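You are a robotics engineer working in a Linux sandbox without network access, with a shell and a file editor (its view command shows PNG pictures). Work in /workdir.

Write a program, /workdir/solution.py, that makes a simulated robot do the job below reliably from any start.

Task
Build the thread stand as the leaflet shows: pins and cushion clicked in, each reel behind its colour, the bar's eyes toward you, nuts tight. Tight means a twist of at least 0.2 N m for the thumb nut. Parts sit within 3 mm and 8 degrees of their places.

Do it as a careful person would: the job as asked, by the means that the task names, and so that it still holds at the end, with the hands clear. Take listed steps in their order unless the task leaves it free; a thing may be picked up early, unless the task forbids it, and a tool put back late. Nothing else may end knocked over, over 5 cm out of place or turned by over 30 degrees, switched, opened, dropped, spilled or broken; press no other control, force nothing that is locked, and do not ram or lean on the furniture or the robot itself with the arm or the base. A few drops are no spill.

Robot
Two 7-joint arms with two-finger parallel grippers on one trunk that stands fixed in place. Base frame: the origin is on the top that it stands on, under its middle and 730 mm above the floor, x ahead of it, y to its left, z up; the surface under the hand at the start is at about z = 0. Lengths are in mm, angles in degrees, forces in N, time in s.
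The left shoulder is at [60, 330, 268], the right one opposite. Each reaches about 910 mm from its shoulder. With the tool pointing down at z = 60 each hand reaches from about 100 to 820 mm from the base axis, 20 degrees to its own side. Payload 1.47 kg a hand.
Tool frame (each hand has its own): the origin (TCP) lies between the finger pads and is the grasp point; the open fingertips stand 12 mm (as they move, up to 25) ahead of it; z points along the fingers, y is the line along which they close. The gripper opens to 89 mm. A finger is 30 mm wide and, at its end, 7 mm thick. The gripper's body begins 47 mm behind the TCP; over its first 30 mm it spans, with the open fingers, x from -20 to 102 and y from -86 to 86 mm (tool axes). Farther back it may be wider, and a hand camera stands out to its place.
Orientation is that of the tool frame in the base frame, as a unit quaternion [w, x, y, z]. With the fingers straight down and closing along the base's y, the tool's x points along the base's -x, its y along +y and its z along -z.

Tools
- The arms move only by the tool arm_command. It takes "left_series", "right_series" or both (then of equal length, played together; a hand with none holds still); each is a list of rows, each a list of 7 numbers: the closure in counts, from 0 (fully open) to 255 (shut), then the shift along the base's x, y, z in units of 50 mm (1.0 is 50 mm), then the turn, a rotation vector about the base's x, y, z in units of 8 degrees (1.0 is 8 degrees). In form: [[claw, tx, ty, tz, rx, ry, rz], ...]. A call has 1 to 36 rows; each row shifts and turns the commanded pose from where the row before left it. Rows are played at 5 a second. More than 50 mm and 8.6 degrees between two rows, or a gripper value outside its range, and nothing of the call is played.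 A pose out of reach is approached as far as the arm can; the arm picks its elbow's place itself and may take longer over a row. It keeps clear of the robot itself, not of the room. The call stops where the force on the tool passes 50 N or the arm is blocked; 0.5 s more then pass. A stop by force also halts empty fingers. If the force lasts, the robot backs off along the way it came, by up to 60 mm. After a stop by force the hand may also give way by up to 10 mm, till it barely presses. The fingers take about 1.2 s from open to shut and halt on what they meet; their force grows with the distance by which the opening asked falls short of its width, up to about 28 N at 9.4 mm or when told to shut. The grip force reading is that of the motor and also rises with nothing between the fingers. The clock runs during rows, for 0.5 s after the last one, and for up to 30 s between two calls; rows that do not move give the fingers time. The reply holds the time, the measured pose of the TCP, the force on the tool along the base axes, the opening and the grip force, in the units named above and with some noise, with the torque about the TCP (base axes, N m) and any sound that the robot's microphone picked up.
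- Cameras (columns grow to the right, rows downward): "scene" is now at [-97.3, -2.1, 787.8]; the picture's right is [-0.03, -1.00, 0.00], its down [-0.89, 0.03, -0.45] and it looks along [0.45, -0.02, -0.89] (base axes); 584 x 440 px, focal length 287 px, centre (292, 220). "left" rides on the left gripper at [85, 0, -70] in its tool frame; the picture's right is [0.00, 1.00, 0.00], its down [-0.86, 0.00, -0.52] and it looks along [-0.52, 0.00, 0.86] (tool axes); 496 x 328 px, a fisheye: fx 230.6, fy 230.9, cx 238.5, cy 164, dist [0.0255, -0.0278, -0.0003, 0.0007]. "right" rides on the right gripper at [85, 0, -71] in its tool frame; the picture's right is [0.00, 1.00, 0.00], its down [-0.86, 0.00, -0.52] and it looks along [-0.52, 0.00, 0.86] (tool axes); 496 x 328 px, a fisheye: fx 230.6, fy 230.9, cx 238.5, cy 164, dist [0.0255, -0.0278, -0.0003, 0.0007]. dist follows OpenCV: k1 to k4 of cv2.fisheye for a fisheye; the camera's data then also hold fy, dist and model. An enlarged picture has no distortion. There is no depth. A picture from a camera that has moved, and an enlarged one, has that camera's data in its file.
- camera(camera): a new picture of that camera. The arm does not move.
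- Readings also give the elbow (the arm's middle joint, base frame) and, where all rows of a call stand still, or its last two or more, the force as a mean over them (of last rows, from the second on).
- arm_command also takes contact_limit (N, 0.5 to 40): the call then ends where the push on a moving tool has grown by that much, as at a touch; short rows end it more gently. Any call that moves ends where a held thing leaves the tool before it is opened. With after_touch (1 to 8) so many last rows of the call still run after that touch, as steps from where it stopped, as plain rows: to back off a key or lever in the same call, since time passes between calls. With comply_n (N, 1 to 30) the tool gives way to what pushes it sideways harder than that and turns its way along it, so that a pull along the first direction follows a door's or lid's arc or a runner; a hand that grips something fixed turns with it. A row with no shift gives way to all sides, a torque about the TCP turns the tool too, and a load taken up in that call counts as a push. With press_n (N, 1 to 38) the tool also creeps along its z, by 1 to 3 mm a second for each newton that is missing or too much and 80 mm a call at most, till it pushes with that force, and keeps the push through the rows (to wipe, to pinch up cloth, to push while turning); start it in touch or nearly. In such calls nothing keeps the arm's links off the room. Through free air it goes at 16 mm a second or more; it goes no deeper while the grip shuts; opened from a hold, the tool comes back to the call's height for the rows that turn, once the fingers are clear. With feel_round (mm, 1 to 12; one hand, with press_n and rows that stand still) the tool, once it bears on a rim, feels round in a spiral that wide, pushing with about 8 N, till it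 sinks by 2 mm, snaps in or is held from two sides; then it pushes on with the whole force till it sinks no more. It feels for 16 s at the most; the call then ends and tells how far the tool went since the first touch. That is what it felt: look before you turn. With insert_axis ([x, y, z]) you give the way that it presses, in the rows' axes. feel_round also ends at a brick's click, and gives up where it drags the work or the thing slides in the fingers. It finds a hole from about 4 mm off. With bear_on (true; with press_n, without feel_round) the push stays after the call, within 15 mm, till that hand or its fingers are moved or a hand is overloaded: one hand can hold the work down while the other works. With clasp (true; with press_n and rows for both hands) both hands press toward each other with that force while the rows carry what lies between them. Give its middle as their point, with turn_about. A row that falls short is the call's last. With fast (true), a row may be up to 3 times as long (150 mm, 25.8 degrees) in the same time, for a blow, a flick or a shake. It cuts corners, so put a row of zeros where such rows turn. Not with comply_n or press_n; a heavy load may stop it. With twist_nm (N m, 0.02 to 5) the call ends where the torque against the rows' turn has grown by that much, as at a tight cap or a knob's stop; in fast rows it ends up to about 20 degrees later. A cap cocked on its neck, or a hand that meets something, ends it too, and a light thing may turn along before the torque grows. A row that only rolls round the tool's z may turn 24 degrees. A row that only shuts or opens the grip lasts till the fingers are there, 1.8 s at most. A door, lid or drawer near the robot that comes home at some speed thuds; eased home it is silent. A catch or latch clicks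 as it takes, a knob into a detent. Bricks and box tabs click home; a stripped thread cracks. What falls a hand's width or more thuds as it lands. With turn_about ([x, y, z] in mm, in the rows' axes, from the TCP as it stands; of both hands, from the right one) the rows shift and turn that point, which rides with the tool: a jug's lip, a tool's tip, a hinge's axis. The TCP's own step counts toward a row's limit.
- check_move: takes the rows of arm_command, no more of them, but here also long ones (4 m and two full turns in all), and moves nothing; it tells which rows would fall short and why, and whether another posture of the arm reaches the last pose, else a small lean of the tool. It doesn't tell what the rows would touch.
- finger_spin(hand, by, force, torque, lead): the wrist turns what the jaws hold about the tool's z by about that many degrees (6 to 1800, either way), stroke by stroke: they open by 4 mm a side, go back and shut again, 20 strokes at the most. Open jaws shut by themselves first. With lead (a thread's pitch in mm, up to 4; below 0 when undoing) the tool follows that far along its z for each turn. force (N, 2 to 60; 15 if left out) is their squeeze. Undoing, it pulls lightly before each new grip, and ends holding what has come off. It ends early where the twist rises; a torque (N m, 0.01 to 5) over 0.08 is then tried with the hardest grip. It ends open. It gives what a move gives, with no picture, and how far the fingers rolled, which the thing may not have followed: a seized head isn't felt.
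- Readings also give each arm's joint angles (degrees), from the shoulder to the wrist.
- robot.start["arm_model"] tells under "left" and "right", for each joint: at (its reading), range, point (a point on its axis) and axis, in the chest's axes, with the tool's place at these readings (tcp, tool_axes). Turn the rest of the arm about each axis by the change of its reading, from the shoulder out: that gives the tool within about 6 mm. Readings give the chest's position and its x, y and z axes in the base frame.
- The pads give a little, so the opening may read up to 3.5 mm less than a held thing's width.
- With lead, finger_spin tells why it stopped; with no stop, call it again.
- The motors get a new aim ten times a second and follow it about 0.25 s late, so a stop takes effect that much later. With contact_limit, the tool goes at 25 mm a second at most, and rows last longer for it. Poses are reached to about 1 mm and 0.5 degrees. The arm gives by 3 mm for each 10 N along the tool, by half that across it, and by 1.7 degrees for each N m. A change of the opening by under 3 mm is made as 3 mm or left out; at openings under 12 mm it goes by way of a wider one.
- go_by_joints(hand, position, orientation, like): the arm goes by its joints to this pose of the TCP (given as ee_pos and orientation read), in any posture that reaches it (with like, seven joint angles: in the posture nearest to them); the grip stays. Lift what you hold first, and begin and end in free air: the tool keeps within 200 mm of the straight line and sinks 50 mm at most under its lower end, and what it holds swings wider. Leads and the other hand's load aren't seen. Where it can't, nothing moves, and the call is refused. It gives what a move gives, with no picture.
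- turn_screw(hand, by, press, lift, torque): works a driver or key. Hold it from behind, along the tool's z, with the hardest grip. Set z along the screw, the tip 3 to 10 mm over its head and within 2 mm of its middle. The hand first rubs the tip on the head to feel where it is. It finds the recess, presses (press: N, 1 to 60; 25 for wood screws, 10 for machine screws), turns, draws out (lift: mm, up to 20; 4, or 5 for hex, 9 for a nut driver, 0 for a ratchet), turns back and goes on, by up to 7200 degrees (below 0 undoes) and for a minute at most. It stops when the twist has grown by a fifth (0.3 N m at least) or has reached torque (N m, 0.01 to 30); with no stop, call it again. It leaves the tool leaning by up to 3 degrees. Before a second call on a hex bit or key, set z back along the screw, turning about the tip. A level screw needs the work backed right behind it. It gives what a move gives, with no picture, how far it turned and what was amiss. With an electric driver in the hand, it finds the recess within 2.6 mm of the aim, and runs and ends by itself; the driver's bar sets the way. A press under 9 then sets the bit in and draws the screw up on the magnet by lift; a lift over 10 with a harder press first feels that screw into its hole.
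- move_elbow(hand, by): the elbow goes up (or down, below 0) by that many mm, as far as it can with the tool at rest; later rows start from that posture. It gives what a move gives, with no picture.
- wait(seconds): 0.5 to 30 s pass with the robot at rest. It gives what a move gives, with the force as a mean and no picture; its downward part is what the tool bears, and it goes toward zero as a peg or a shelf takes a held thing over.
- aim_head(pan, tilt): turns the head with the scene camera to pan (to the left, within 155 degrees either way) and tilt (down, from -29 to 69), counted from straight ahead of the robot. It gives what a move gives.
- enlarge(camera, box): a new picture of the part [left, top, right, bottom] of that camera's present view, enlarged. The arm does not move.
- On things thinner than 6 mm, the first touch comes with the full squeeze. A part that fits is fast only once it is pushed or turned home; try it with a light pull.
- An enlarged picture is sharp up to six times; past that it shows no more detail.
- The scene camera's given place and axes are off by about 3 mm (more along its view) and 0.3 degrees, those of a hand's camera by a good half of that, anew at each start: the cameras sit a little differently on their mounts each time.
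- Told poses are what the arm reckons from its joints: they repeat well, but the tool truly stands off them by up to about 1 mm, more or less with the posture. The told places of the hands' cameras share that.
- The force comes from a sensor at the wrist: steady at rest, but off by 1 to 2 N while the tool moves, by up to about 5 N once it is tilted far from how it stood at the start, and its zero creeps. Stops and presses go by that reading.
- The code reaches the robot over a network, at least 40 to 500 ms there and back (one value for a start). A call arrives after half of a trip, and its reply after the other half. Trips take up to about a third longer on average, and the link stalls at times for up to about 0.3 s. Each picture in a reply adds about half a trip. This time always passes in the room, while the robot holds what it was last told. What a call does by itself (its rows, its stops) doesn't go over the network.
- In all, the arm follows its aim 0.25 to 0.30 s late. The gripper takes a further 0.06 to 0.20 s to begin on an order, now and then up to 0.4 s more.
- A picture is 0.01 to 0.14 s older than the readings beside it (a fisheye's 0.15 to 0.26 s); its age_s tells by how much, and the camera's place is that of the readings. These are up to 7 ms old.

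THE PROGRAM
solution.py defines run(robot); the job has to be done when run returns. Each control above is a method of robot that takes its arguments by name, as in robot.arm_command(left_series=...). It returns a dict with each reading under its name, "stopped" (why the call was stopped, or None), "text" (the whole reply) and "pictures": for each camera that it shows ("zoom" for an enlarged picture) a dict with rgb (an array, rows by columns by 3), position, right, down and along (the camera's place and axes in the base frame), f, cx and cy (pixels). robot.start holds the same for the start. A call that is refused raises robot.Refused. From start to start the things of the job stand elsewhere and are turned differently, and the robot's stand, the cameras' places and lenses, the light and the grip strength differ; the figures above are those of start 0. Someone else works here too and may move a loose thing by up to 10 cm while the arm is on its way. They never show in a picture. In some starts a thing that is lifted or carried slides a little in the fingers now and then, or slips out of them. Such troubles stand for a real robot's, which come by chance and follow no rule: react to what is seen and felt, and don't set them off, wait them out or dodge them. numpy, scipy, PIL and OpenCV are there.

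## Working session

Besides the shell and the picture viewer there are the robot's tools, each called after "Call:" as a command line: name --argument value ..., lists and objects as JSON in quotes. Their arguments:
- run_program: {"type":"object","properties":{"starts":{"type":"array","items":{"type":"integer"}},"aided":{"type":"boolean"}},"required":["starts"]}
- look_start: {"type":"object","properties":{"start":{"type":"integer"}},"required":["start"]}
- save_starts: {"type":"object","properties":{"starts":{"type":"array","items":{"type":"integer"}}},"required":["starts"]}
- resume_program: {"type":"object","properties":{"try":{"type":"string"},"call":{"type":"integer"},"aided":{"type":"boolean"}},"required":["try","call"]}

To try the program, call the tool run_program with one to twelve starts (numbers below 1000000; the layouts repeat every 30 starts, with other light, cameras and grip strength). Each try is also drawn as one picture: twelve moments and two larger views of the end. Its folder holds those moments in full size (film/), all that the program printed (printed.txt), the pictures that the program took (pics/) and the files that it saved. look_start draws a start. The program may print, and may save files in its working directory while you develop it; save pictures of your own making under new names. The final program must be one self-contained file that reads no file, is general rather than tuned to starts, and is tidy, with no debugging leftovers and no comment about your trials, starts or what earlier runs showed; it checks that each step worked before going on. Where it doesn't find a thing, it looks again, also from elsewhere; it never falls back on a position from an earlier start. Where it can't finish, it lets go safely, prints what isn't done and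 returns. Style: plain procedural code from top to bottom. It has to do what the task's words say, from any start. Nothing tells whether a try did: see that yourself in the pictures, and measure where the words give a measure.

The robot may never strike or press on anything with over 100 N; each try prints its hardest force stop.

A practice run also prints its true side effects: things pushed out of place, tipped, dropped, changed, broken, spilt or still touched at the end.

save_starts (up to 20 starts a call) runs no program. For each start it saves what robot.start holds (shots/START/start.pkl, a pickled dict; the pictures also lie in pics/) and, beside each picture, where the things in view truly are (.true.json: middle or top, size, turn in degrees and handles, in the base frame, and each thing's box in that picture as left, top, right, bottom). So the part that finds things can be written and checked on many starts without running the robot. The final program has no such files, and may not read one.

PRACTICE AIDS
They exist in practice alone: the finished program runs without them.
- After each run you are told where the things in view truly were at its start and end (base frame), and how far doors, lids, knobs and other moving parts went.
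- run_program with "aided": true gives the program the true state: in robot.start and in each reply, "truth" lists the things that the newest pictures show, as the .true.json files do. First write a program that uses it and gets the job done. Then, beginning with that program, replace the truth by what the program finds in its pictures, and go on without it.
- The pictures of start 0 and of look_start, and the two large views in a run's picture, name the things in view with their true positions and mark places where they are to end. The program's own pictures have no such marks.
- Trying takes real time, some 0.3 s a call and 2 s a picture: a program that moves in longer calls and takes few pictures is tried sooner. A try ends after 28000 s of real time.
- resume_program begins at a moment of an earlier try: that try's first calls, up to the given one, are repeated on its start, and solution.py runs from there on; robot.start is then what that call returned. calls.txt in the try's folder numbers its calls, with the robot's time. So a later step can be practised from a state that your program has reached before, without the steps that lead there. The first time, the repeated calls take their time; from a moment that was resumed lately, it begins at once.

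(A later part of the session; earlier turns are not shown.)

```bash
cd /workdir; ls runs | tail -5; cat dev/l.sh; grep -E "^    |===|REFUSED|EXC|real" runs/018_start16/log.txt | cut -c1-220 | head -80
```

```text
015_start7
016_start15
017_start0
018_start0
018_start16
#!/bin/bash
# l.sh run from to : compact log
sed -n "$2,$3p" /workdir/runs/$1*/log.txt | sed -E 's/ J3 [-0-9]+ J7 [-0-9]+ E\[[^]]*\]//g; s/array//g; s/ +/ /g; s/\[ /[/g; s/stopped in row [0-9]+ \((left|right) hand\): //g' | cut -c1-${4:-190}
    find_base True [348.3   4.1  -0.8] T [(array([352.,   6.,  64.]), -98.0, 0)]
    base_in base [355.2   9.2  -3.9] tilt 0.2 yaw -97.4 sc 0.96   T [(array([352.,   6.,  64.]), -98.0, 0)]
    base_in base [354.5   9.4  -4.4] tilt 0.1 yaw -97.7 sc 0.94   T [(array([352.,   6.,  64.]), -98.0, 0)]
    base_in base [350.1   8.2  -4.6] tilt 0.2 yaw -97.7 sc 0.81   T [(array([352.,   6.,  64.]), -98.0, 0)]
    base_in base [352.    3.5  -4.2] tilt 0.2 yaw -97.6 sc 0.77   T [(array([352.,   6.,  64.]), -98.0, 0)]
    base_in base [350.1 -38.9  -5.1] tilt 0.2 yaw -97.6 sc 0.98   T [(array([352.,   6.,  64.]), -98.0, 0)]
    mount left False [0.0, 0.0, 0.0, 0.0, 0.0, 0.0] [348.3   4.1  -0.8]
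    find_base True [348.3   4.1  -0.9] T [(array([352.,   6.,  64.]), -98.0, 0)]
    base_in base [353.7   9.4  -3.6] tilt 0.1 yaw -98.0 sc 0.95   T [(array([352.,   6.,  64.]), -98.0, 0)]
    base_in base [354.6   9.3  -4.2] tilt 0.1 yaw -97.7 sc 0.95   T [(array([352.,   6.,  64.]), -98.0, 0)]
    base_in base [350.    7.9  -4.4] tilt 0.2 yaw -97.6 sc 0.82   T [(array([352.,   6.,  64.]), -98.0, 0)]
    base_in base [351.9   3.5  -4.4] tilt 0.2 yaw -97.6 sc 0.78   T [(array([352.,   6.,  64.]), -98.0, 0)]
    base_in base [350.3 -38.7  -4.6] tilt 0.1 yaw -97.6 sc 0.98   T [(array([352.,   6.,  64.]), -98.0, 0)]
    mount left False [0.0, 0.0, 0.0, 0.0, 0.0, 0.0] [348.3   4.1  -0.9]
    find_base True [348.3   4.1  -0.9] T [(array([352.,   6.,  64.]), -98.0, 0)]
    base_in base [354.1  10.1  -4.4] tilt 0.0 yaw -97.7 sc 0.96   T [(array([352.,   6.,  64.]), -98.0, 0)]
    base_in base [354.6   9.2  -4.2] tilt 0.1 yaw -97.7 sc 0.94   T [(array([352.,   6.,  64.]), -98.0, 0)]
    base_in base [350.    7.9  -4.3] tilt 0.1 yaw -97.7 sc 0.82   T [(array([352.,   6.,  64.]), -98.0, 0)]
    base_in base [357.7  46.   -4.4] tilt 0.2 yaw -97.6 sc 0.77   T [(array([352.,   6.,  64.]), -98.0, 0)]
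    base_in base [350.2 -38.8  -5.1] tilt 0.1 yaw -97.6 sc 0.98   T [(array([352.,   6.,  64.]), -98.0, 0)]
    mount left False [0.0, 0.0, 0.0, 0.0, 0.0, 0.0] [348.3   4.1  -0.9]
    find_base True [348.3   4.1  -0.9] T [(array([352.,   6.,  64.]), -98.0, 0)]
    base_in base [353.7  10.1  -4.3] tilt 0.0 yaw -97.7 sc 0.96   T [(array([352.,   6.,  64.]), -98.0, 0)]
    base_in base [354.4   9.1  -4.4] tilt 0.2 yaw -97.7 sc 0.95   T [(array([352.,   6.,  64.]), -98.0, 0)]
    base_in base [350.2   8.   -4.3] tilt 0.1 yaw -97.7 sc 0.82   T [(array([352.,   6.,  64.]), -98.0, 0)]
    base_in base [340.6 -81.8  -4.1] tilt 0.3 yaw -97.6 sc 0.58   T [(array([352.,   6.,  64.]), -98.0, 0)]
    base_in base [355.9   3.7  -5.1] tilt 0.1 yaw -97.6 sc 0.98   T [(array([352.,   6.,  64.]), -98.0, 0)]
    mount left False [0.0, 0.0, 0.0, 0.0, 0.0, 0.0] [348.3   4.1  -0.9]
real 112.75457739830017 cpu 20.189936875
```

```bash
cd /workdir; cat src/a_head.py src/b_shapes.py src/c_move.py
```

```text
"""Build the thread stand: base facing the robot, pins, reels, thimble, cushion, bar, nuts.

Lengths are in mm and angles in degrees. Things are found by laying the outline of their known
shape over the edges in a picture: roughly in the scene camera, then closely in a hand camera.
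"""
import cv2
import numpy as np
from scipy.optimize import least_squares, linear_sum_assignment
from scipy.spatial.transform import Rotation

UP = np.array([0.0, 0.0, 1.0])
LEVEL = np.eye(3)
SIDE = {'left': 1, 'right': -1}
TIP = 24.7           # from the TCP to the fingertips
WRIST = 240.0        # from the TCP back to the wrist
FOLDED = 232.0       # how near to its shoulder the wrist of a low hand can come
TRAVEL = 205.0       # TCP height that clears the posts and keeps the wrist under the wall cabinet
COLUMNS = [(0, 0, 40), (60, 330, 70), (60, -330, 70)]    # the robot's mast and shoulders: x, y, radius
TABLE = (120, -520), (590, 520)    # the part of the table where things are looked for

# The base in its own frame: x along it, y from the colour dots toward the posts, z from the table.
DECK = 16.0
ROW = [-107.5 + 43 * k for k in range(6)]
DOTS = np.array([(x, -57, DECK) for x in ROW])
HOLES = np.array([(x, -30, DECK) for x in ROW])
CUSHION_HOLE = np.array([-40, 42, DECK])
PEG_FOOT = np.array([45, 42, DECK])
POST_FEET = np.array([(-115, 42, DECK), (115, 42, DECK)])
CORNERS = np.array([(-135, -68, DECK), (135, -68, DECK), (135, 68, DECK), (-135, 68, DECK)])

# For each kind of part, in the leaflet's order: its width in the grip, how far the fingers open for it, how far over
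# its middle the TCP takes it, half its height, how far over its seat it begins to enter, and its seats on the base.
PARTS = {
    'pin': {'width': 6, 'opening': 17, 'grip': 4, 'half': 37, 'entry': 11, 'seats': HOLES + 26 * UP},
    'reel': {'width': 28.5, 'opening': 43, 'grip': 20, 'half': 24, 'entry': 61, 'seats': HOLES + 26 * UP},
    'thimble': {'width': 17.5, 'opening': 31, 'grip': 21, 'half': 11, 'entry': 14, 'seats': [PEG_FOOT + 11 * UP]},
    'cushion': {'width': 40, 'opening': 55, 'grip': 18, 'half': 22, 'entry': 11, 'seats': [CUSHION_HOLE + 11 * UP]},
    'bar': {'width': 18, 'opening': 40, 'grip': 20, 'half': 6, 'entry': 22, 'seats': [POST_FEET.mean(0) + 95 * UP]},
    'nut': {'width': 26, 'opening': 39, 'grip': 19.5, 'half': 8, 'entry': 10, 'seats': POST_FEET + 109 * UP},
}

state = {}           # the robot, its latest reading, the cameras' corrections, the base's pose
aims = {}            # for each hand, the pose and the closure that it was last told
things = []          # the loose parts as last seen
seats = []           # the parts' places on the base, in the leaflet's order


# ---------------------------------------------------------------- geometry

def spin(vector):
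    """The rotation matrix of a rotation vector."""
    return Rotation.from_rotvec(vector, degrees=True).as_matrix()


def heading(way):
    return float(np.degrees(np.arctan2(way[1], way[0])))


def wrap(angle):
    return (angle + 180) % 360 - 180


def tool_rot(yaw, lean=0.0):
    """The tool pointing down, then yawed (0: camera toward the robot) and leant (above 0: camera up)."""
    return spin(yaw * UP) @ np.diag([-1.0, 1.0, -1.0]) @ spin([0, lean, 0])


def on_base(points):
    """Points of the base's own frame in the robot's frame."""
    place, rot = state['base']
    return place + np.asarray(points, float) @ rot.T


def ring(radius, centre, spacing=1.5):
    """Points and tangents of a level circle."""
    angle = np.linspace(0, 2 * np.pi, max(10, int(2 * np.pi * radius / spacing)), endpoint=False)
    c, s = np.cos(angle), np.sin(angle)
    return np.stack([centre[0] + radius * c, centre[1] + radius * s, centre[2] + 0 * c, -s, c, 0 * c], 1)


def line(start, end, spacing=1.5):
    """Points and tangents of a straight edge."""
    way = np.subtract(end, start)
    count = max(1, round(np.linalg.norm(way) / spacing))
    points = start + (np.arange(count)[:, None] + 0.5) / count * way
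    return np.hstack([points, np.tile(way / np.linalg.norm(way), (count, 1))])


def polygon(corners, spacing):
    return np.vstack([line(a, b, spacing) for a, b in zip(corners, np.roll(corners, -1, 0))])


# ---------------------------------------------------------------- shapes
# A turned part has a profile of (radius, height) about its middle and the rims that show as edges;
# any other has a wire of edge points. 'skin' is a ring on which its colour is read.

SHAPES = {
    'pin': {'profile': [(2, -37), (2.9, -36), (2.9, -26), (6.05, -26), (6.05, -23.15), (3, -23.15), (3, 33.7), (1.5, 37)],
            'rims': [(6.05, -23.15), (1.5, 37)], 'skin': (5, -23.15)},
    'reel': {'profile': [(13.65, -24), (14.55, -22.85), (14.55, -19.95), (13.65, -18.8), (13, -18.8),
                         (13, 18.8), (13.65, 18.8), (14.55, 19.95), (14.55, 22.85), (13.65, 24)],
             'rims': [(13, -18.8), (3.75, 24)], 'skin': (13, -6)},
    'cushion': {'profile': [(2.9, -22), (2.9, -11), (20, -11), (20, 1.15), (19, 1.15), (19.2, 7.4), (16.25, 13.8),
                            (10, 19.5), (3, 22)], 'rims': [(19, 1.15)], 'skin': (17.7, 10.6)},
    'thimble': {'profile': [(9.5, -11), (9.5, -8.9), (8.95, -7.9), (8.2, 7), (5.55, 11)],
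                'rims': [(5.55, 11)], 'skin': (8.55, 0)},
    'nut': {'profile': [(6, -8), (6, -3), (13.25, -3), (13.25, 7)], 'rims': [(13.25, 7), (3.25, 7)], 'skin': (8, 7)},
    'bar': {'wire': np.vstack([polygon([(-130, -9, 6), (130, -9, 6), (130, 9, 6), (-130, 9, 6)], 4)]
                              + [ring(3.6, (x, 0, 6), 1) for x in (-115, 115)]
                              + [ring(r, (x, -12.3, 1)) for x in ROW for r in (3.1, 4.7)]), 'skin': (5, 6)},
    'base': {'wire': np.vstack([polygon(CORNERS, 8)] + [ring(6.2, dot) for dot in DOTS]
                               + [ring(3.1, hole) for hole in (*HOLES, CUSHION_HOLE)]),
             'fixtures': [('post', POST_FEET[0]), ('post', POST_FEET[1]), ('peg', PEG_FOOT)]},
    'dot': {'wire': ring(6.2, (0, 0, 0))},
    'hole': {'wire': ring(3.6, (0, 0, 0))},
    'peg': {'profile': [(6, 0), (6, 9.55), (4.05, 13.9)], 'rims': [(4.05, 13.9)]},
    'post': {'profile': [(6.5, 0), (6.5, 88.9), (3, 88.9), (3, 109.2), (2.1, 111)], 'rims': [(6.5, 88.9), (2.1, 111)]},
}


def unhidden(shape, points, eye):
    """Which of these points on a turned part the eye sees; all in the part's own frame."""
    radii, heights = np.array(shape['profile'], float).T
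    way = (eye - points) / np.linalg.norm(eye - points, axis=1, keepdims=True)
    path = points[:, None] + way[:, None] * np.geomspace(0.7, 100, 26)[:, None]
    return ~(np.hypot(path[..., 0], path[..., 1]) < np.interp(path[..., 2], heights, radii, 0, 0) - 0.1).any(1)


def turned_edges(shape, eye):
    """The rims and the silhouette of a turned part, in its own frame."""
    profile = np.array([(0, shape['profile'][0][1])] + shape['profile'] + [(0, shape['profile'][-1][1])], float)
    slopes = np.diff(profile, axis=0)
    reach, bearing = max(np.hypot(*eye[:2]), 1e-6), np.arctan2(eye[1], eye[0])
    edges = [ring(r, (0, 0, z)) for r, z in shape['rims']]
    for k, ((r, z), (dr, dz)) in enumerate(zip(profile[1:-1], slopes[1:])):
        cosine = (r + dr / max(dz, 1e-6) * (eye[2] - z)) / reach
        if dz > 0.3 and abs(cosine) < 1:
            for angle in (bearing - np.arccos(cosine), bearing + np.arccos(cosine)):
                out = np.array([np.cos(angle), np.sin(angle), 0])
                edges.append(line(r * out + z * UP, (r + dr) * out + (z + dz) * UP))
        if r > 0 and (r, z) not in shape['rims'] and slopes[k, 0] * dz > slopes[k, 1] * dr:
            corner = ring(r, (0, 0, z))
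            outward = corner[:, :2] @ eye[:2] / r - r
            facing = [rise * outward - run * (eye[2] - z) > 0 for run, rise in slopes[k:k + 2]]
            edges.append(corner[facing[0] != facing[1]])
    edges = np.vstack(edges)
    return edges[unhidden(shape, edges[:, :3], eye)]


def outline(kind, place, rot, eye):
    """Points and tangents of the edges that a thing shows to the eye."""
    shape = SHAPES[kind]
    edges = shape['wire'] if 'wire' in shape else turned_edges(shape, (eye - place) @ rot)
    for fixture, foot in shape.get('fixtures', []):
        edges = np.vstack([edges, turned_edges(SHAPES[fixture], (eye - place) @ rot - foot)[::2] + [*foot, 0, 0, 0]])
    return place + edges[:, :3] @ rot.T, edges[:, 3:] @ rot.T


def surface(kind, place, rot):
    """Points on a thing that a hand must keep clear of."""
    shape = SHAPES[kind]
    edges = shape['wire'] if 'wire' in shape else np.vstack([ring(r, (0, 0, z), 3) for r, z in shape['profile']])
    return np.vstack([place + edges[:, :3] @ rot.T]
                     + [surface(fixture, place + rot @ foot, rot) for fixture, foot in shape.get('fixtures', [])])


# ---------------------------------------------------------------- moving

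def call(control, **arguments):
    reply = getattr(state['robot'], control)(**arguments)
    if 'left_ee_pos' in reply:
        state['reading'] = reply
        state['clicked'] |= any(sound in str(reply.get('heard')) for sound in ('snap', 'click'))
    return reply


def tool_pose(hand):
    w, x, y, z = state['reading'][hand + '_orientation']
    return np.array(state['reading'][hand + '_ee_pos'], float), Rotation.from_quat([x, y, z, w]).as_matrix()


def finger_gap(hand):
    return state['reading'][hand + '_finger_gap']


def closure(gap):
    return float(np.interp(gap, [0, 6, 12, 22.4, 36.7, 54, 72, 88.7], [255, 235, 220, 190, 150, 100, 50, 0]))


def from_shoulder(hand, place):
    return np.subtract(place[:2], [60, 330 * SIDE[hand]])


def wrist_roll(hand, place, yaw):
    """About where the last joint stands at this pose when the elbow is up."""
    return SIDE[hand] * (yaw - heading(from_shoulder(hand, place))) - 180


def easy_yaw(hand, place, yaw, period=360, roll=10):
    """Of the yaws that differ from this one by whole periods, the one that puts the last joint nearest to roll."""
    return yaw + SIDE[hand] * period * round((roll - wrist_roll(hand, place, yaw)) / period)


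def take_aim(hand):
    """Go on from where the tool is, after it was stopped or has moved by itself."""
    place, rot = tool_pose(hand)
    yaw = easy_yaw(hand, place, heading(rot[:, 1]) - 90, roll=state['reading'][hand + '_joint angles'][6])
    aims[hand].update(place=place, rot=rot, yaw=yaw, lean=float(np.degrees(np.arctan2(rot[2, 0], -rot[2, 2]))))


def rows_to(hand, place, yaw=None, lean=None, step=40.0, count=None):
    """The rows of a straight move from the hand's aim; the aim moves on to its end."""
    aim = aims[hand]
    start = np.array([*aim['place'], aim['yaw'], aim['lean']])
    way = np.array([*place, aim['yaw'] if yaw is None else yaw, aim['lean'] if lean is None else lean]) - start
    count = count or int(max(np.linalg.norm(way[:3]) / step, np.hypot(*way[3:]) / 7)) + 1
    rows = []
    for k in range(1, count + 1):
        pose = start + way * k / count
        rot = tool_rot(*pose[3:])
        turn = Rotation.from_matrix(rot @ aim['rot'].T).as_rotvec(degrees=True)
        rows.append([aim['claw']] + (way[:3] / count / 50).tolist() + (turn / 8).tolist())
        aim.update(place=pose[:3], rot=rot, yaw=pose[3], lean=pose[4])
    return rows


def still(hand, count):
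    return [[aims[hand]['claw'], 0, 0, 0, 0, 0, 0]] * count


def play(series, **options):
    """Play rows on one hand or both, and let the tools come to rest. True if they got to their aims."""
    length = max(len(rows) for rows in series.values()) + 2
    series = {hand: rows + still(hand, length - len(rows)) for hand, rows in series.items()}
    for first in range(0, length, 36):
        stopped = call('arm_command', **{hand + '_series': rows[first:first + 36] for hand, rows in series.items()},
                       **options)['stopped']
        if stopped:
            break
    arrived = not stopped
    for hand in series:
        place, rot = tool_pose(hand)
        astray = (np.linalg.norm(place - aims[hand]['place']) > 10
                  or Rotation.from_matrix(rot @ aims[hand]['rot'].T).magnitude() > np.radians(5))
        if stopped or astray:
            take_aim(hand)
            arrived = False
    return arrived


def move(hand, place, yaw=None, lean=None, step=40.0, **options):
    return play({hand: rows_to(hand, place, yaw, lean, step)}, **options)


def swing(hand, place, yaw, lean=0.0):
    """Go through free air by the joints, which keeps the elbow up and off the side wall."""
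    rot = tool_rot(yaw, lean)
    way = from_shoulder(hand, place - WRIST * rot[:, 2])
    reach = np.linalg.norm(way)
    like = [-SIDE[hand] * heading(way), 0.19 * reach - 89, 0, 184 - 0.17 * reach, 0, 75, wrist_roll(hand, place, yaw)]
    try:
        call('go_by_joints', hand=hand, position=[float(v) for v in place], like=[float(v) for v in like],
             orientation=np.roll(Rotation.from_matrix(rot).as_quat(), 1).tolist())
    except state['robot'].Refused:
        return False
    take_aim(hand)
    return np.linalg.norm(aims[hand]['place'] - place) < 5 and abs(wrap(aims[hand]['yaw'] - yaw)) < 3


def rise(hand, height):
    place = aims[hand]['place']
    return place[2] > height - 5 or move(hand, [*place[:2], height])


def travel(hand, place, yaw, lean=0.0, height=TRAVEL):
    """Up, across and down."""
    above = np.array([*place[:2], max(height, place[2])])
    return (rise(hand, height) and swing(hand, above, yaw, lean)
            and (place[2] >= height or move(hand, place, aims[hand]['yaw'] + wrap(yaw - aims[hand]['yaw']), lean)))


def settle(hand):
    """Take out what the tool stands off its aim."""
    for _ in range(2):
        place, rot = tool_pose(hand)
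        miss = aims[hand]['place'] - place
        turn = Rotation.from_matrix(aims[hand]['rot'] @ rot.T).as_rotvec(degrees=True)
        if np.linalg.norm(miss[:2]) < 0.7 and np.abs(turn).max() < 0.3:
            return
        row = [aims[hand]['claw']] + (0.8 * miss / 50).tolist() + (0.8 * turn / 8).tolist()
        call('arm_command', **{hand + '_series': [row] + still(hand, 2)})


def set_gap(gap, *hands):
    for hand in hands:
        aims[hand]['claw'] = closure(gap)
    call('arm_command', **{hand + '_series': still(hand, 3) for hand in hands})


def rest_place(hand):
    return np.array([330, 365 * SIDE[hand], 230.0])


def park(*hands):
    """Take the hands aside, out of the scene camera's view of the work."""
    return all([travel(hand, rest_place(hand), 90 * SIDE[hand]) for hand in hands
                if np.linalg.norm(aims[hand]['place'] - rest_place(hand)) > 5])


def unfold_arms():
    """Bring both arms aside: the left elbow passes low under the wall cabinet, the right keeps off the side wall."""
    elbow = state['reading']['left_elbow']
    if elbow[0] > 130 and elbow[2] > 450:
        call('move_elbow', hand='left', by=440 - elbow[2])
        take_aim('left')
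    move('left', [*aims['left']['place'][:2], min(aims['left']['place'][2], 240)], step=25)
    move('left', rest_place('left'), step=25)
    return all(swing(hand, rest_place(hand), 90 * SIDE[hand]) for hand in SIDE)
```

```bash
cd /workdir; cat src/d_see.py src/e_base.py
```

```text
# ---------------------------------------------------------------- seeing

def note_cameras():
    """Keep each camera's lens and where it sits: the scene camera in the room, the others on their tools."""
    state['cameras'] = {}
    for name, raw in state['reading']['pictures'].items():
        place, rot = tool_pose(name) if name in SIDE else (np.zeros(3), LEVEL)
        state['cameras'][name] = {
            'eye': (raw['position'] - place) @ rot, 'axes': rot.T @ np.array([raw['right'], raw['down'], raw['along']]).T,
            'f': raw['f'], 'centre': np.array([raw['cx'], raw['cy']]), 'size': np.array(raw['rgb'].shape[1::-1]),
            'error': np.zeros(6)}


def corrected(pic, error):
    """The picture with its camera shifted and turned in its own axes."""
    return dict(pic, eye=pic['eye'] + pic['axes'] @ error[:3], axes=pic['axes'] @ spin(error[3:]))


def look(name, points, margin):
    """An enlarged picture that holds these points and the margin round them, as far as the camera sees them."""
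    camera = state['cameras'][name]
    place, rot = tool_pose(name) if name in SIDE else (np.zeros(3), LEVEL)
    seen = ((np.atleast_2d(points) - place) @ rot - camera['eye']) @ camera['axes']
    seen = (seen[:, None] + margin * np.array([[1, 0, 0], [-1, 0, 0], [0, 1, 0], [0, -1, 0]])).reshape(-1, 3)
    off = np.hypot(seen[:, 0], seen[:, 1]) + 1e-9
    scale = np.arctan2(off, seen[:, 2]) / off if name in SIDE else 1 / seen[:, 2]
    pixels = camera['centre'] + camera['f'] * seen[:, :2] * scale[:, None]
    low, high = np.clip(pixels.min(0), 0, camera['size'] - 30), np.clip(pixels.max(0), 30, camera['size'])
    raw = call('enlarge', camera=name, box=[int(v) for v in (*low, *high)])['pictures']['zoom']
    return corrected({'rgb': raw['rgb'].astype(np.float32), 'eye': np.array(raw['position'], float),
                      'axes': np.array([raw['right'], raw['down'], raw['along']], float).T, 'f': raw['f'],
                      'centre': np.array([raw['cx'], raw['cy']], float), 'camera': name, 'fields': {},
                      'fingers': (place, rot, finger_gap(name)) if name in SIDE else None}, camera['error'])


def project(pic, points):
    seen = (points - pic['eye']) @ pic['axes']
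    return pic['centre'] + pic['f'] * seen[..., :2] / np.maximum(seen[..., 2:], 1.0)


def in_view(pic, pixels):
    return ((pixels > 3) & (pixels < np.array(pic['rgb'].shape[1::-1]) - 3)).all(-1)


def open_outline(pic, kind, place, rot):
    """A thing's outline without what the fingers of the camera's own hand hide or touch."""
    points, tangents = outline(kind, place, rot, pic['eye'])
    seen = np.ones(len(points), bool)
    if pic['fingers']:
        tcp, axes, gap = pic['fingers']
        eye, ends = (pic['eye'] - tcp) @ axes, (points - tcp) @ axes
        for x in (15, 5, -5, -15):
            share = np.minimum((eye[0] - x) / np.maximum(eye[0] - ends[:, 0], 1e-3), 1)
            across, y, z = (eye + share[:, None] * (ends - eye)).T
            out = np.abs(y) - gap / 2
            seen &= (across > 15.5) | (z > TIP) | (out < -0.5) | (out > np.interp(z, [-40, 2, 3], [45, 17, 7]))
    return (points[seen], tangents[seen]) if seen.sum() > 5 else (points, tangents)


def sample(image, pixels):
    """The image's values at these pixels, zero outside it."""
    grid = (pixels.astype(np.float32) - 0.5).reshape(-1, pixels.shape[-2], 2)
    return cv2.remap(image, grid, None, cv2.INTER_LINEAR).reshape(pixels.shape[:-1] + image.shape[2:])


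def gradients(pic, blur):
    """The colour structure tensor: xx, yy and xy."""
    smooth = cv2.GaussianBlur(np.log(pic['rgb'] + 15), (0, 0), blur)
    gx, gy = cv2.Sobel(smooth, -1, 1, 0), cv2.Sobel(smooth, -1, 0, 1)
    return (gx * gx).sum(2), (gy * gy).sum(2), (gx * gy).sum(2)


def edge_response(pic, blur, pixels, normals):
    """How clearly the picture shows edges with these normals at these pixels: 1 at best, below 0 across them."""
    if blur not in pic['fields']:
        xx, yy, xy = gradients(pic, blur)
        noise = 3 * np.percentile(xx + yy, 35) + (0.06 / blur) ** 2
        around = 0.35 * (xx + yy) + 0.65 * cv2.GaussianBlur(xx + yy, (0, 0), 2.0 * blur) + noise
        pic['fields'][blur] = (np.dstack([xx - yy, 2 * xy]) / (1.6 * around[..., None])).astype(np.float32)
    field, (nx, ny) = sample(pic['fields'][blur], pixels), normals.T
    return field[..., 0] * (nx * nx - ny * ny) + field[..., 1] * 2 * nx * ny


def edge_pixels(pic, points, tangents):
    """The pixels of edge points, and the normals of the edges there."""
    pixels = project(pic, points)
    along = project(pic, points + 0.1 * tangents) - pixels
    return pixels, along[:, ::-1] * [1, -1] / (np.linalg.norm(along, axis=1, keepdims=True) + 1e-9)


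def edge_matches(pic, kind, place, rot, reach):
    """The thing's edge points in its own frame; for each, the best edge within reach, its normal and a weight."""
    points, tangents = open_outline(pic, kind, place, rot)
    pixels, normals = edge_pixels(pic, points, tangents)
    steps = np.arange(-reach, reach + 0.1, 0.25)[:, None]
    response = np.maximum(edge_response(pic, 1.0, pixels + steps[..., None] * normals, normals), 1e-3)
    best = (response * (1 - 0.5 * (steps / reach) ** 2)).argmax(0)
    mass = (np.abs(steps - steps[best, 0]) <= 1.25) * response ** 2
    weight = 2 * np.clip(response[best, np.arange(len(best))] - 0.15, 0, 0.5) * in_view(pic, pixels)
    return (points - place) @ rot, pixels + ((mass * steps).sum(0) / mass.sum(0))[:, None] * normals, normals, weight


def edge_misfit(pic, place, rot, matches):
    points, pixels, normals, weight = matches
    return weight * ((project(pic, place + points @ rot.T) - pixels) * normals).sum(1)


def likeness(pics, kind, place, rot):
    """The share of a thing's outline, as far as it is in view, that the pictures show."""
    found = []
    for pic in pics:
        pixels, normals = edge_pixels(pic, *open_outline(pic, kind, place, rot))
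        found.extend(np.clip(edge_response(pic, 1.0, pixels, normals) / 0.8, -0.3, 1)[in_view(pic, pixels)])
    return float(sum(found) / max(len(found), 0.4 * len(pixels)))


def fit(pics, kind, place, rot, slack, frame=LEVEL, reaches=(4, 3, 2, 2)):
    """Pull a thing's pose onto the edges; slack is how far it may be off along and about the axes of frame."""
    def moved(change):
        return place + frame @ (change * slack)[:3], spin(frame @ (change * slack)[3:]) @ rot

    def misfit(change):
        pose = moved(change)
        off = np.concatenate([edge_misfit(pic, *pose, found) for pic, found in zip(pics, matches)])
        return np.concatenate([off / (1 + (off / (0.15 * reach)) ** 2) ** 0.25, change])

    change = np.zeros(6)
    for reach in reaches:
        matches = [edge_matches(pic, kind, *moved(change), reach) for pic in pics]
        change = least_squares(misfit, change, max_nfev=10).x
    place, rot = moved(change)
    return {'kind': kind, 'place': place, 'rot': rot, 'score': likeness(pics, kind, place, rot)}


def scan(pic, kind, rot, places, step):
    """The rough likeness of a thing at each of some places that lie close together, a step apart."""
    middle = places.mean(0)
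    points, tangents = open_outline(pic, kind, middle, rot)
    thinned = slice(None, None, max(1, len(points) // (200 if 'wire' in SHAPES[kind] else 70)))
    points, tangents = points[thinned], tangents[thinned]
    blur = max(1.0, round(0.5 * step * pic['f'] / np.linalg.norm(middle - pic['eye'])))
    pixels = project(pic, places[:, None] + (points - middle))
    return np.clip(edge_response(pic, blur, pixels, edge_pixels(pic, points, tangents)[1]), -0.3, 0.8).mean(1)


def search(pic, kind, poses, low, high, step, count):
    """The likeliest poses of a thing, one for each spot, in a patch of the table; poses are (height, rotation)."""
    grid = np.stack(np.meshgrid(np.arange(low[0], high[0], step), np.arange(low[1], high[1], step), [0.0]), -1)[:, :, 0]
    busy = edge_density(pic, grid + poses[0][0] * UP) > 0.1
    scores, which = np.zeros(busy.shape, np.float32), np.zeros(busy.shape, int)
    tiles = np.where(busy, ((grid - [*low, 0]) // 90) @ [1, 100, 0], -1)
    for tile in np.unique(tiles[busy]):
        cells = tiles == tile
        found = np.array([scan(pic, kind, rot, grid[cells] + height * UP, step) for height, rot in poses])
        scores[cells], which[cells] = found.max(0), found.argmax(0)
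    peaks = np.argwhere((scores >= cv2.dilate(scores, np.ones((7, 7)))) & (scores > 0.1))
    peaks = sorted(map(tuple, peaks), key=lambda cell: -scores[cell])[:count]
    return [(grid[cell] + poses[which[cell]][0] * UP, poses[which[cell]][1]) for cell in peaks]


def search_by_marks(pic, kind, mark, row, apart):
    """The likeliest level poses of a thing that has a row of round marks, from pairs of them so many apart."""
    spots = [place for place, _ in search(pic, mark, [(row[0][2], LEVEL)], *TABLE, 1.5, 30)]
    poses = []
    for a in spots:
        for b in spots:
            if abs(np.linalg.norm(b - a) - (row[apart][0] - row[0][0])) < 4:
                rot = spin(heading(b - a) * UP)
                poses += [(a - rot @ first, rot) for first in row[:-apart]]
    return sorted(poses, key=lambda pose: -scan(pic, kind, pose[1], pose[0][None], 4)[0])[:4]


def edge_density(pic, points):
    """Near 0 where the picture is plain round these points, and near 1 where an edge passes within 12 mm."""
    xx, yy, _ = gradients(pic, 1.0)
    width = int(24 * pic['f'] / np.linalg.norm(points.reshape(-1, 3).mean(0) - pic['eye'])) | 1
    edges = (xx + yy > 12 * np.percentile(xx + yy, 35)).astype(np.float32)
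    return sample(cv2.dilate(edges, np.ones((width, width))), project(pic, points))


def tint(pic, points):
    """The colour at these points whatever the brightness: red against green, and yellow against blue."""
    red, green, blue = np.log(np.median(sample(pic['rgb'], project(pic, points)), axis=0) + 15)
    return np.array([red - green, (red + green) / 2 - blue])


def skin_tint(pic, thing):
    shape = SHAPES[thing['kind']]
    points = ring(shape['skin'][0], (0, 0, shape['skin'][1]))[:, :3]
    if 'profile' in shape:
        seen = unhidden(shape, points, (pic['eye'] - thing['place']) @ thing['rot'])
        points = points[seen] if seen.any() else points
    return tint(pic, thing['place'] + points @ thing['rot'].T)


# ---------------------------------------------------------------- the base

def table_pictures():
    """The table in three enlargements of the scene camera, with the hands aside."""
    park(*SIDE)
    return [look('scene', [(x, y + dy, 0) for x in (110, 580) for dy in (-220, 220)], 0) for y in (340, 0, -340)]


def find_base(pics):
    """Find the base anywhere on the table by its row of dots. True if it was found."""
    found = [fit(pics, 'base', place, rot, [3, 3, 0.3, 0, 0, 3])
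             for pic in pics for place, rot in search_by_marks(pic, 'base', 'dot', DOTS, 2)]
    best = max(found, key=lambda thing: thing['score'], default={'score': 0})
    if best['score'] > 0.35:
        state['base'] = best['place'], best['rot']
    return best['score'] > 0.35


def base_in(pic, slack):
    """The base as a picture shows it, about where it was last seen; None if it is not there."""
    place, rot = state['base']
    guesses = [(place, rot)] + search(pic, 'base', [(0, rot)], place[:2] - 110, place[:2] + 110, 2, 3)
    found = [fit([pic], 'base', *guess, slack, reaches=(8, 5, 3, 2)) for guess in guesses]
    best = max(found, key=lambda thing: thing['score'] - 0.05 * (np.linalg.norm(thing['place'] - place) > 20))
    return best if best['score'] > 0.3 else None


def free_room(pics):
    """A grid on the table, and how far each of its points is from the edges that things other than the base make."""
    grid = np.stack(np.meshgrid(np.arange(0.0, 600, 2), np.arange(-500.0, 500, 2), [0.0]), -1)[:, :, 0]
    taken = np.zeros(grid.shape[:2], bool)
    for pic in pics:
        xx, yy, _ = gradients(pic, 1.0)
        edges = (xx + yy > 0.5).astype(np.uint8)
        cv2.fillConvexPoly(edges, cv2.convexHull(project(pic, on_base(
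            np.vstack([CORNERS * [1.05, 1.1, 1], CORNERS * [1.05, 1.1, 0]]))).astype(np.int32)), 0)
        for foot in on_base(POST_FEET):
            cv2.line(edges, *project(pic, foot + [[0, 0, 0], [0, 0, 115]]).astype(int).tolist(), 0, 30)
        taken |= sample(edges, project(pic, grid)) > 0
    taken[grid[..., 0] < 160] = False
    return grid, 2 * cv2.distanceTransform((~taken).astype(np.uint8), cv2.DIST_L2, 5)


def turning_spot(pics):
    """The nearest spot where the base has room to turn."""
    grid, room = free_room(pics)
    away = np.linalg.norm(grid - state['base'][0], axis=2)
    merit = np.where((grid[..., 0] >= 220) & (away < 160), np.minimum(room, 170) - 0.05 * away, -1000)
    return grid[np.unravel_index(merit.argmax(), merit.shape)]


def slide_base(spot, angle):
    """Take the base by its posts with both hands, slide it to the spot and turn it there."""
    place, rot = state['base']
    posts = sorted((POST_FEET + 76 * UP) @ rot.T, key=lambda post: -(spin(angle / 2 * UP) @ post)[1])
    posts = dict(zip(('left', 'right'), posts))
    yaws = {hand: easy_yaw(hand, spot + spin(angle / 2 * UP) @ post, heading(rot[:, 1]) + angle / 2, 180) - angle / 2
            for hand, post in posts.items()}
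    set_gap(45, *SIDE)
    if (all(travel(hand, place + posts[hand] + 75 * UP, yaws[hand]) for hand in SIDE)
            and play({hand: rows_to(hand, place + posts[hand]) for hand in SIDE}, contact_limit=6)):
        set_gap(0, *SIDE)
        if all(9 < finger_gap(hand) < 16 for hand in SIDE):
            count = int(np.linalg.norm(spot - place) / 8) + 1
            series = {hand: rows_to(hand, spot + posts[hand], count=count) for hand in SIDE}
            for share in np.linspace(0, angle, int(abs(angle) / 4) + 2)[1:]:
                for hand in SIDE:
                    series[hand] += rows_to(hand, spot + spin(share * UP) @ posts[hand], yaws[hand] + share, count=1)
            play(series)
        set_gap(45, *SIDE)
    play({hand: rows_to(hand, [*aims[hand]['place'][:2], TRAVEL]) for hand in SIDE})


def face_base():
    """Turn the base on the table till its dots face the robot. True if they do."""
    for _ in range(7):
        pics = table_pictures()
        if not find_base(pics):
            continue
        angle = wrap(-heading(state['base'][1][:, 1]))
        if abs(angle) < 12:
            return True
        slide_base(turning_spot(pics), angle if abs(angle) < 100 else angle / 2)
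    return False


def learn_mount(name, pics, leeway, base_leeway):
    """Fit how a camera sits on its mount, together with the base's pose, to its pictures. True if they agree."""
    place, rot = state['base']
    views = [(pic, base_in(pic, [5, 5, 3, 0.5, 0.5, 1])) for pic in pics]
    views = [(pic, edge_matches(pic, 'base', found['place'], found['rot'], 2)) for pic, found in views if found]

    def base_pose(values):
        return np.array([*(place[:2] + values[6:8]), 0]), spin(values[8] * UP) @ rot

    def misfit(values):
        return np.concatenate([edge_misfit(corrected(pic, values[:6]), *base_pose(values), matches)
                               for pic, matches in views] + [values / [*leeway, *base_leeway]])

    values = least_squares(misfit, least_squares(misfit, np.zeros(9)).x, loss='soft_l1').x
    if len(views) < 0.7 * len(pics) or np.abs(misfit(values)).mean() > 1 or np.abs(values[:6] / leeway).max() > 5:
        return False
    state['cameras'][name]['error'] = state['cameras'][name]['error'] + values[:6]
    state['base'] = base_pose(values)
    return True


def calibrate(name):
    """Calibrate a camera on the base: a hand's with the hand turned several ways, the scene camera after those."""
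    if name == 'scene':
        return learn_mount(name, [look(name, on_base(CORNERS), 60)], [3, 3, 6, 0.3, 0.3, 0.3], [0.1, 0.1, 0.05])
    pics = []
    for x, y, z, yaw in ((0, 10, 200, 10), (0, -25, 85, 0), (-20, -45, 185, 90), (0, -90, 185, 180), (20, -45, 185, 250)):
        if travel(name, on_base((-SIDE[name] * x, y, z)), SIDE[name] * yaw + heading(state['base'][1][:, 1]), 0, 185):
            pics.append(look(name, on_base(np.vstack([DOTS[1:5], HOLES[1:5]])), 25))
    park(name)
    return len(pics) > 3 and learn_mount(name, pics, [2, 2, 2, 0.2, 0.2, 0.2], [30, 30, 5])


def prepare_base():
    """Step 1: the base stands with its dots toward the robot, and the cameras agree on where it is."""
    waiting = ['left', 'right', 'scene']
    for _ in range(4):
        if not face_base():
            return False
        while waiting and calibrate(waiting[0]):
            waiting.pop(0)
        if not waiting:
            pic = look('scene', on_base(DOTS), 15)
            for seat, dot in zip([seat for seat in seats if seat['kind'] == 'reel'], DOTS):
                seat['tint'] = tint(pic, on_base(ring(3, dot)[:, :3]))
            return True
    return False
```

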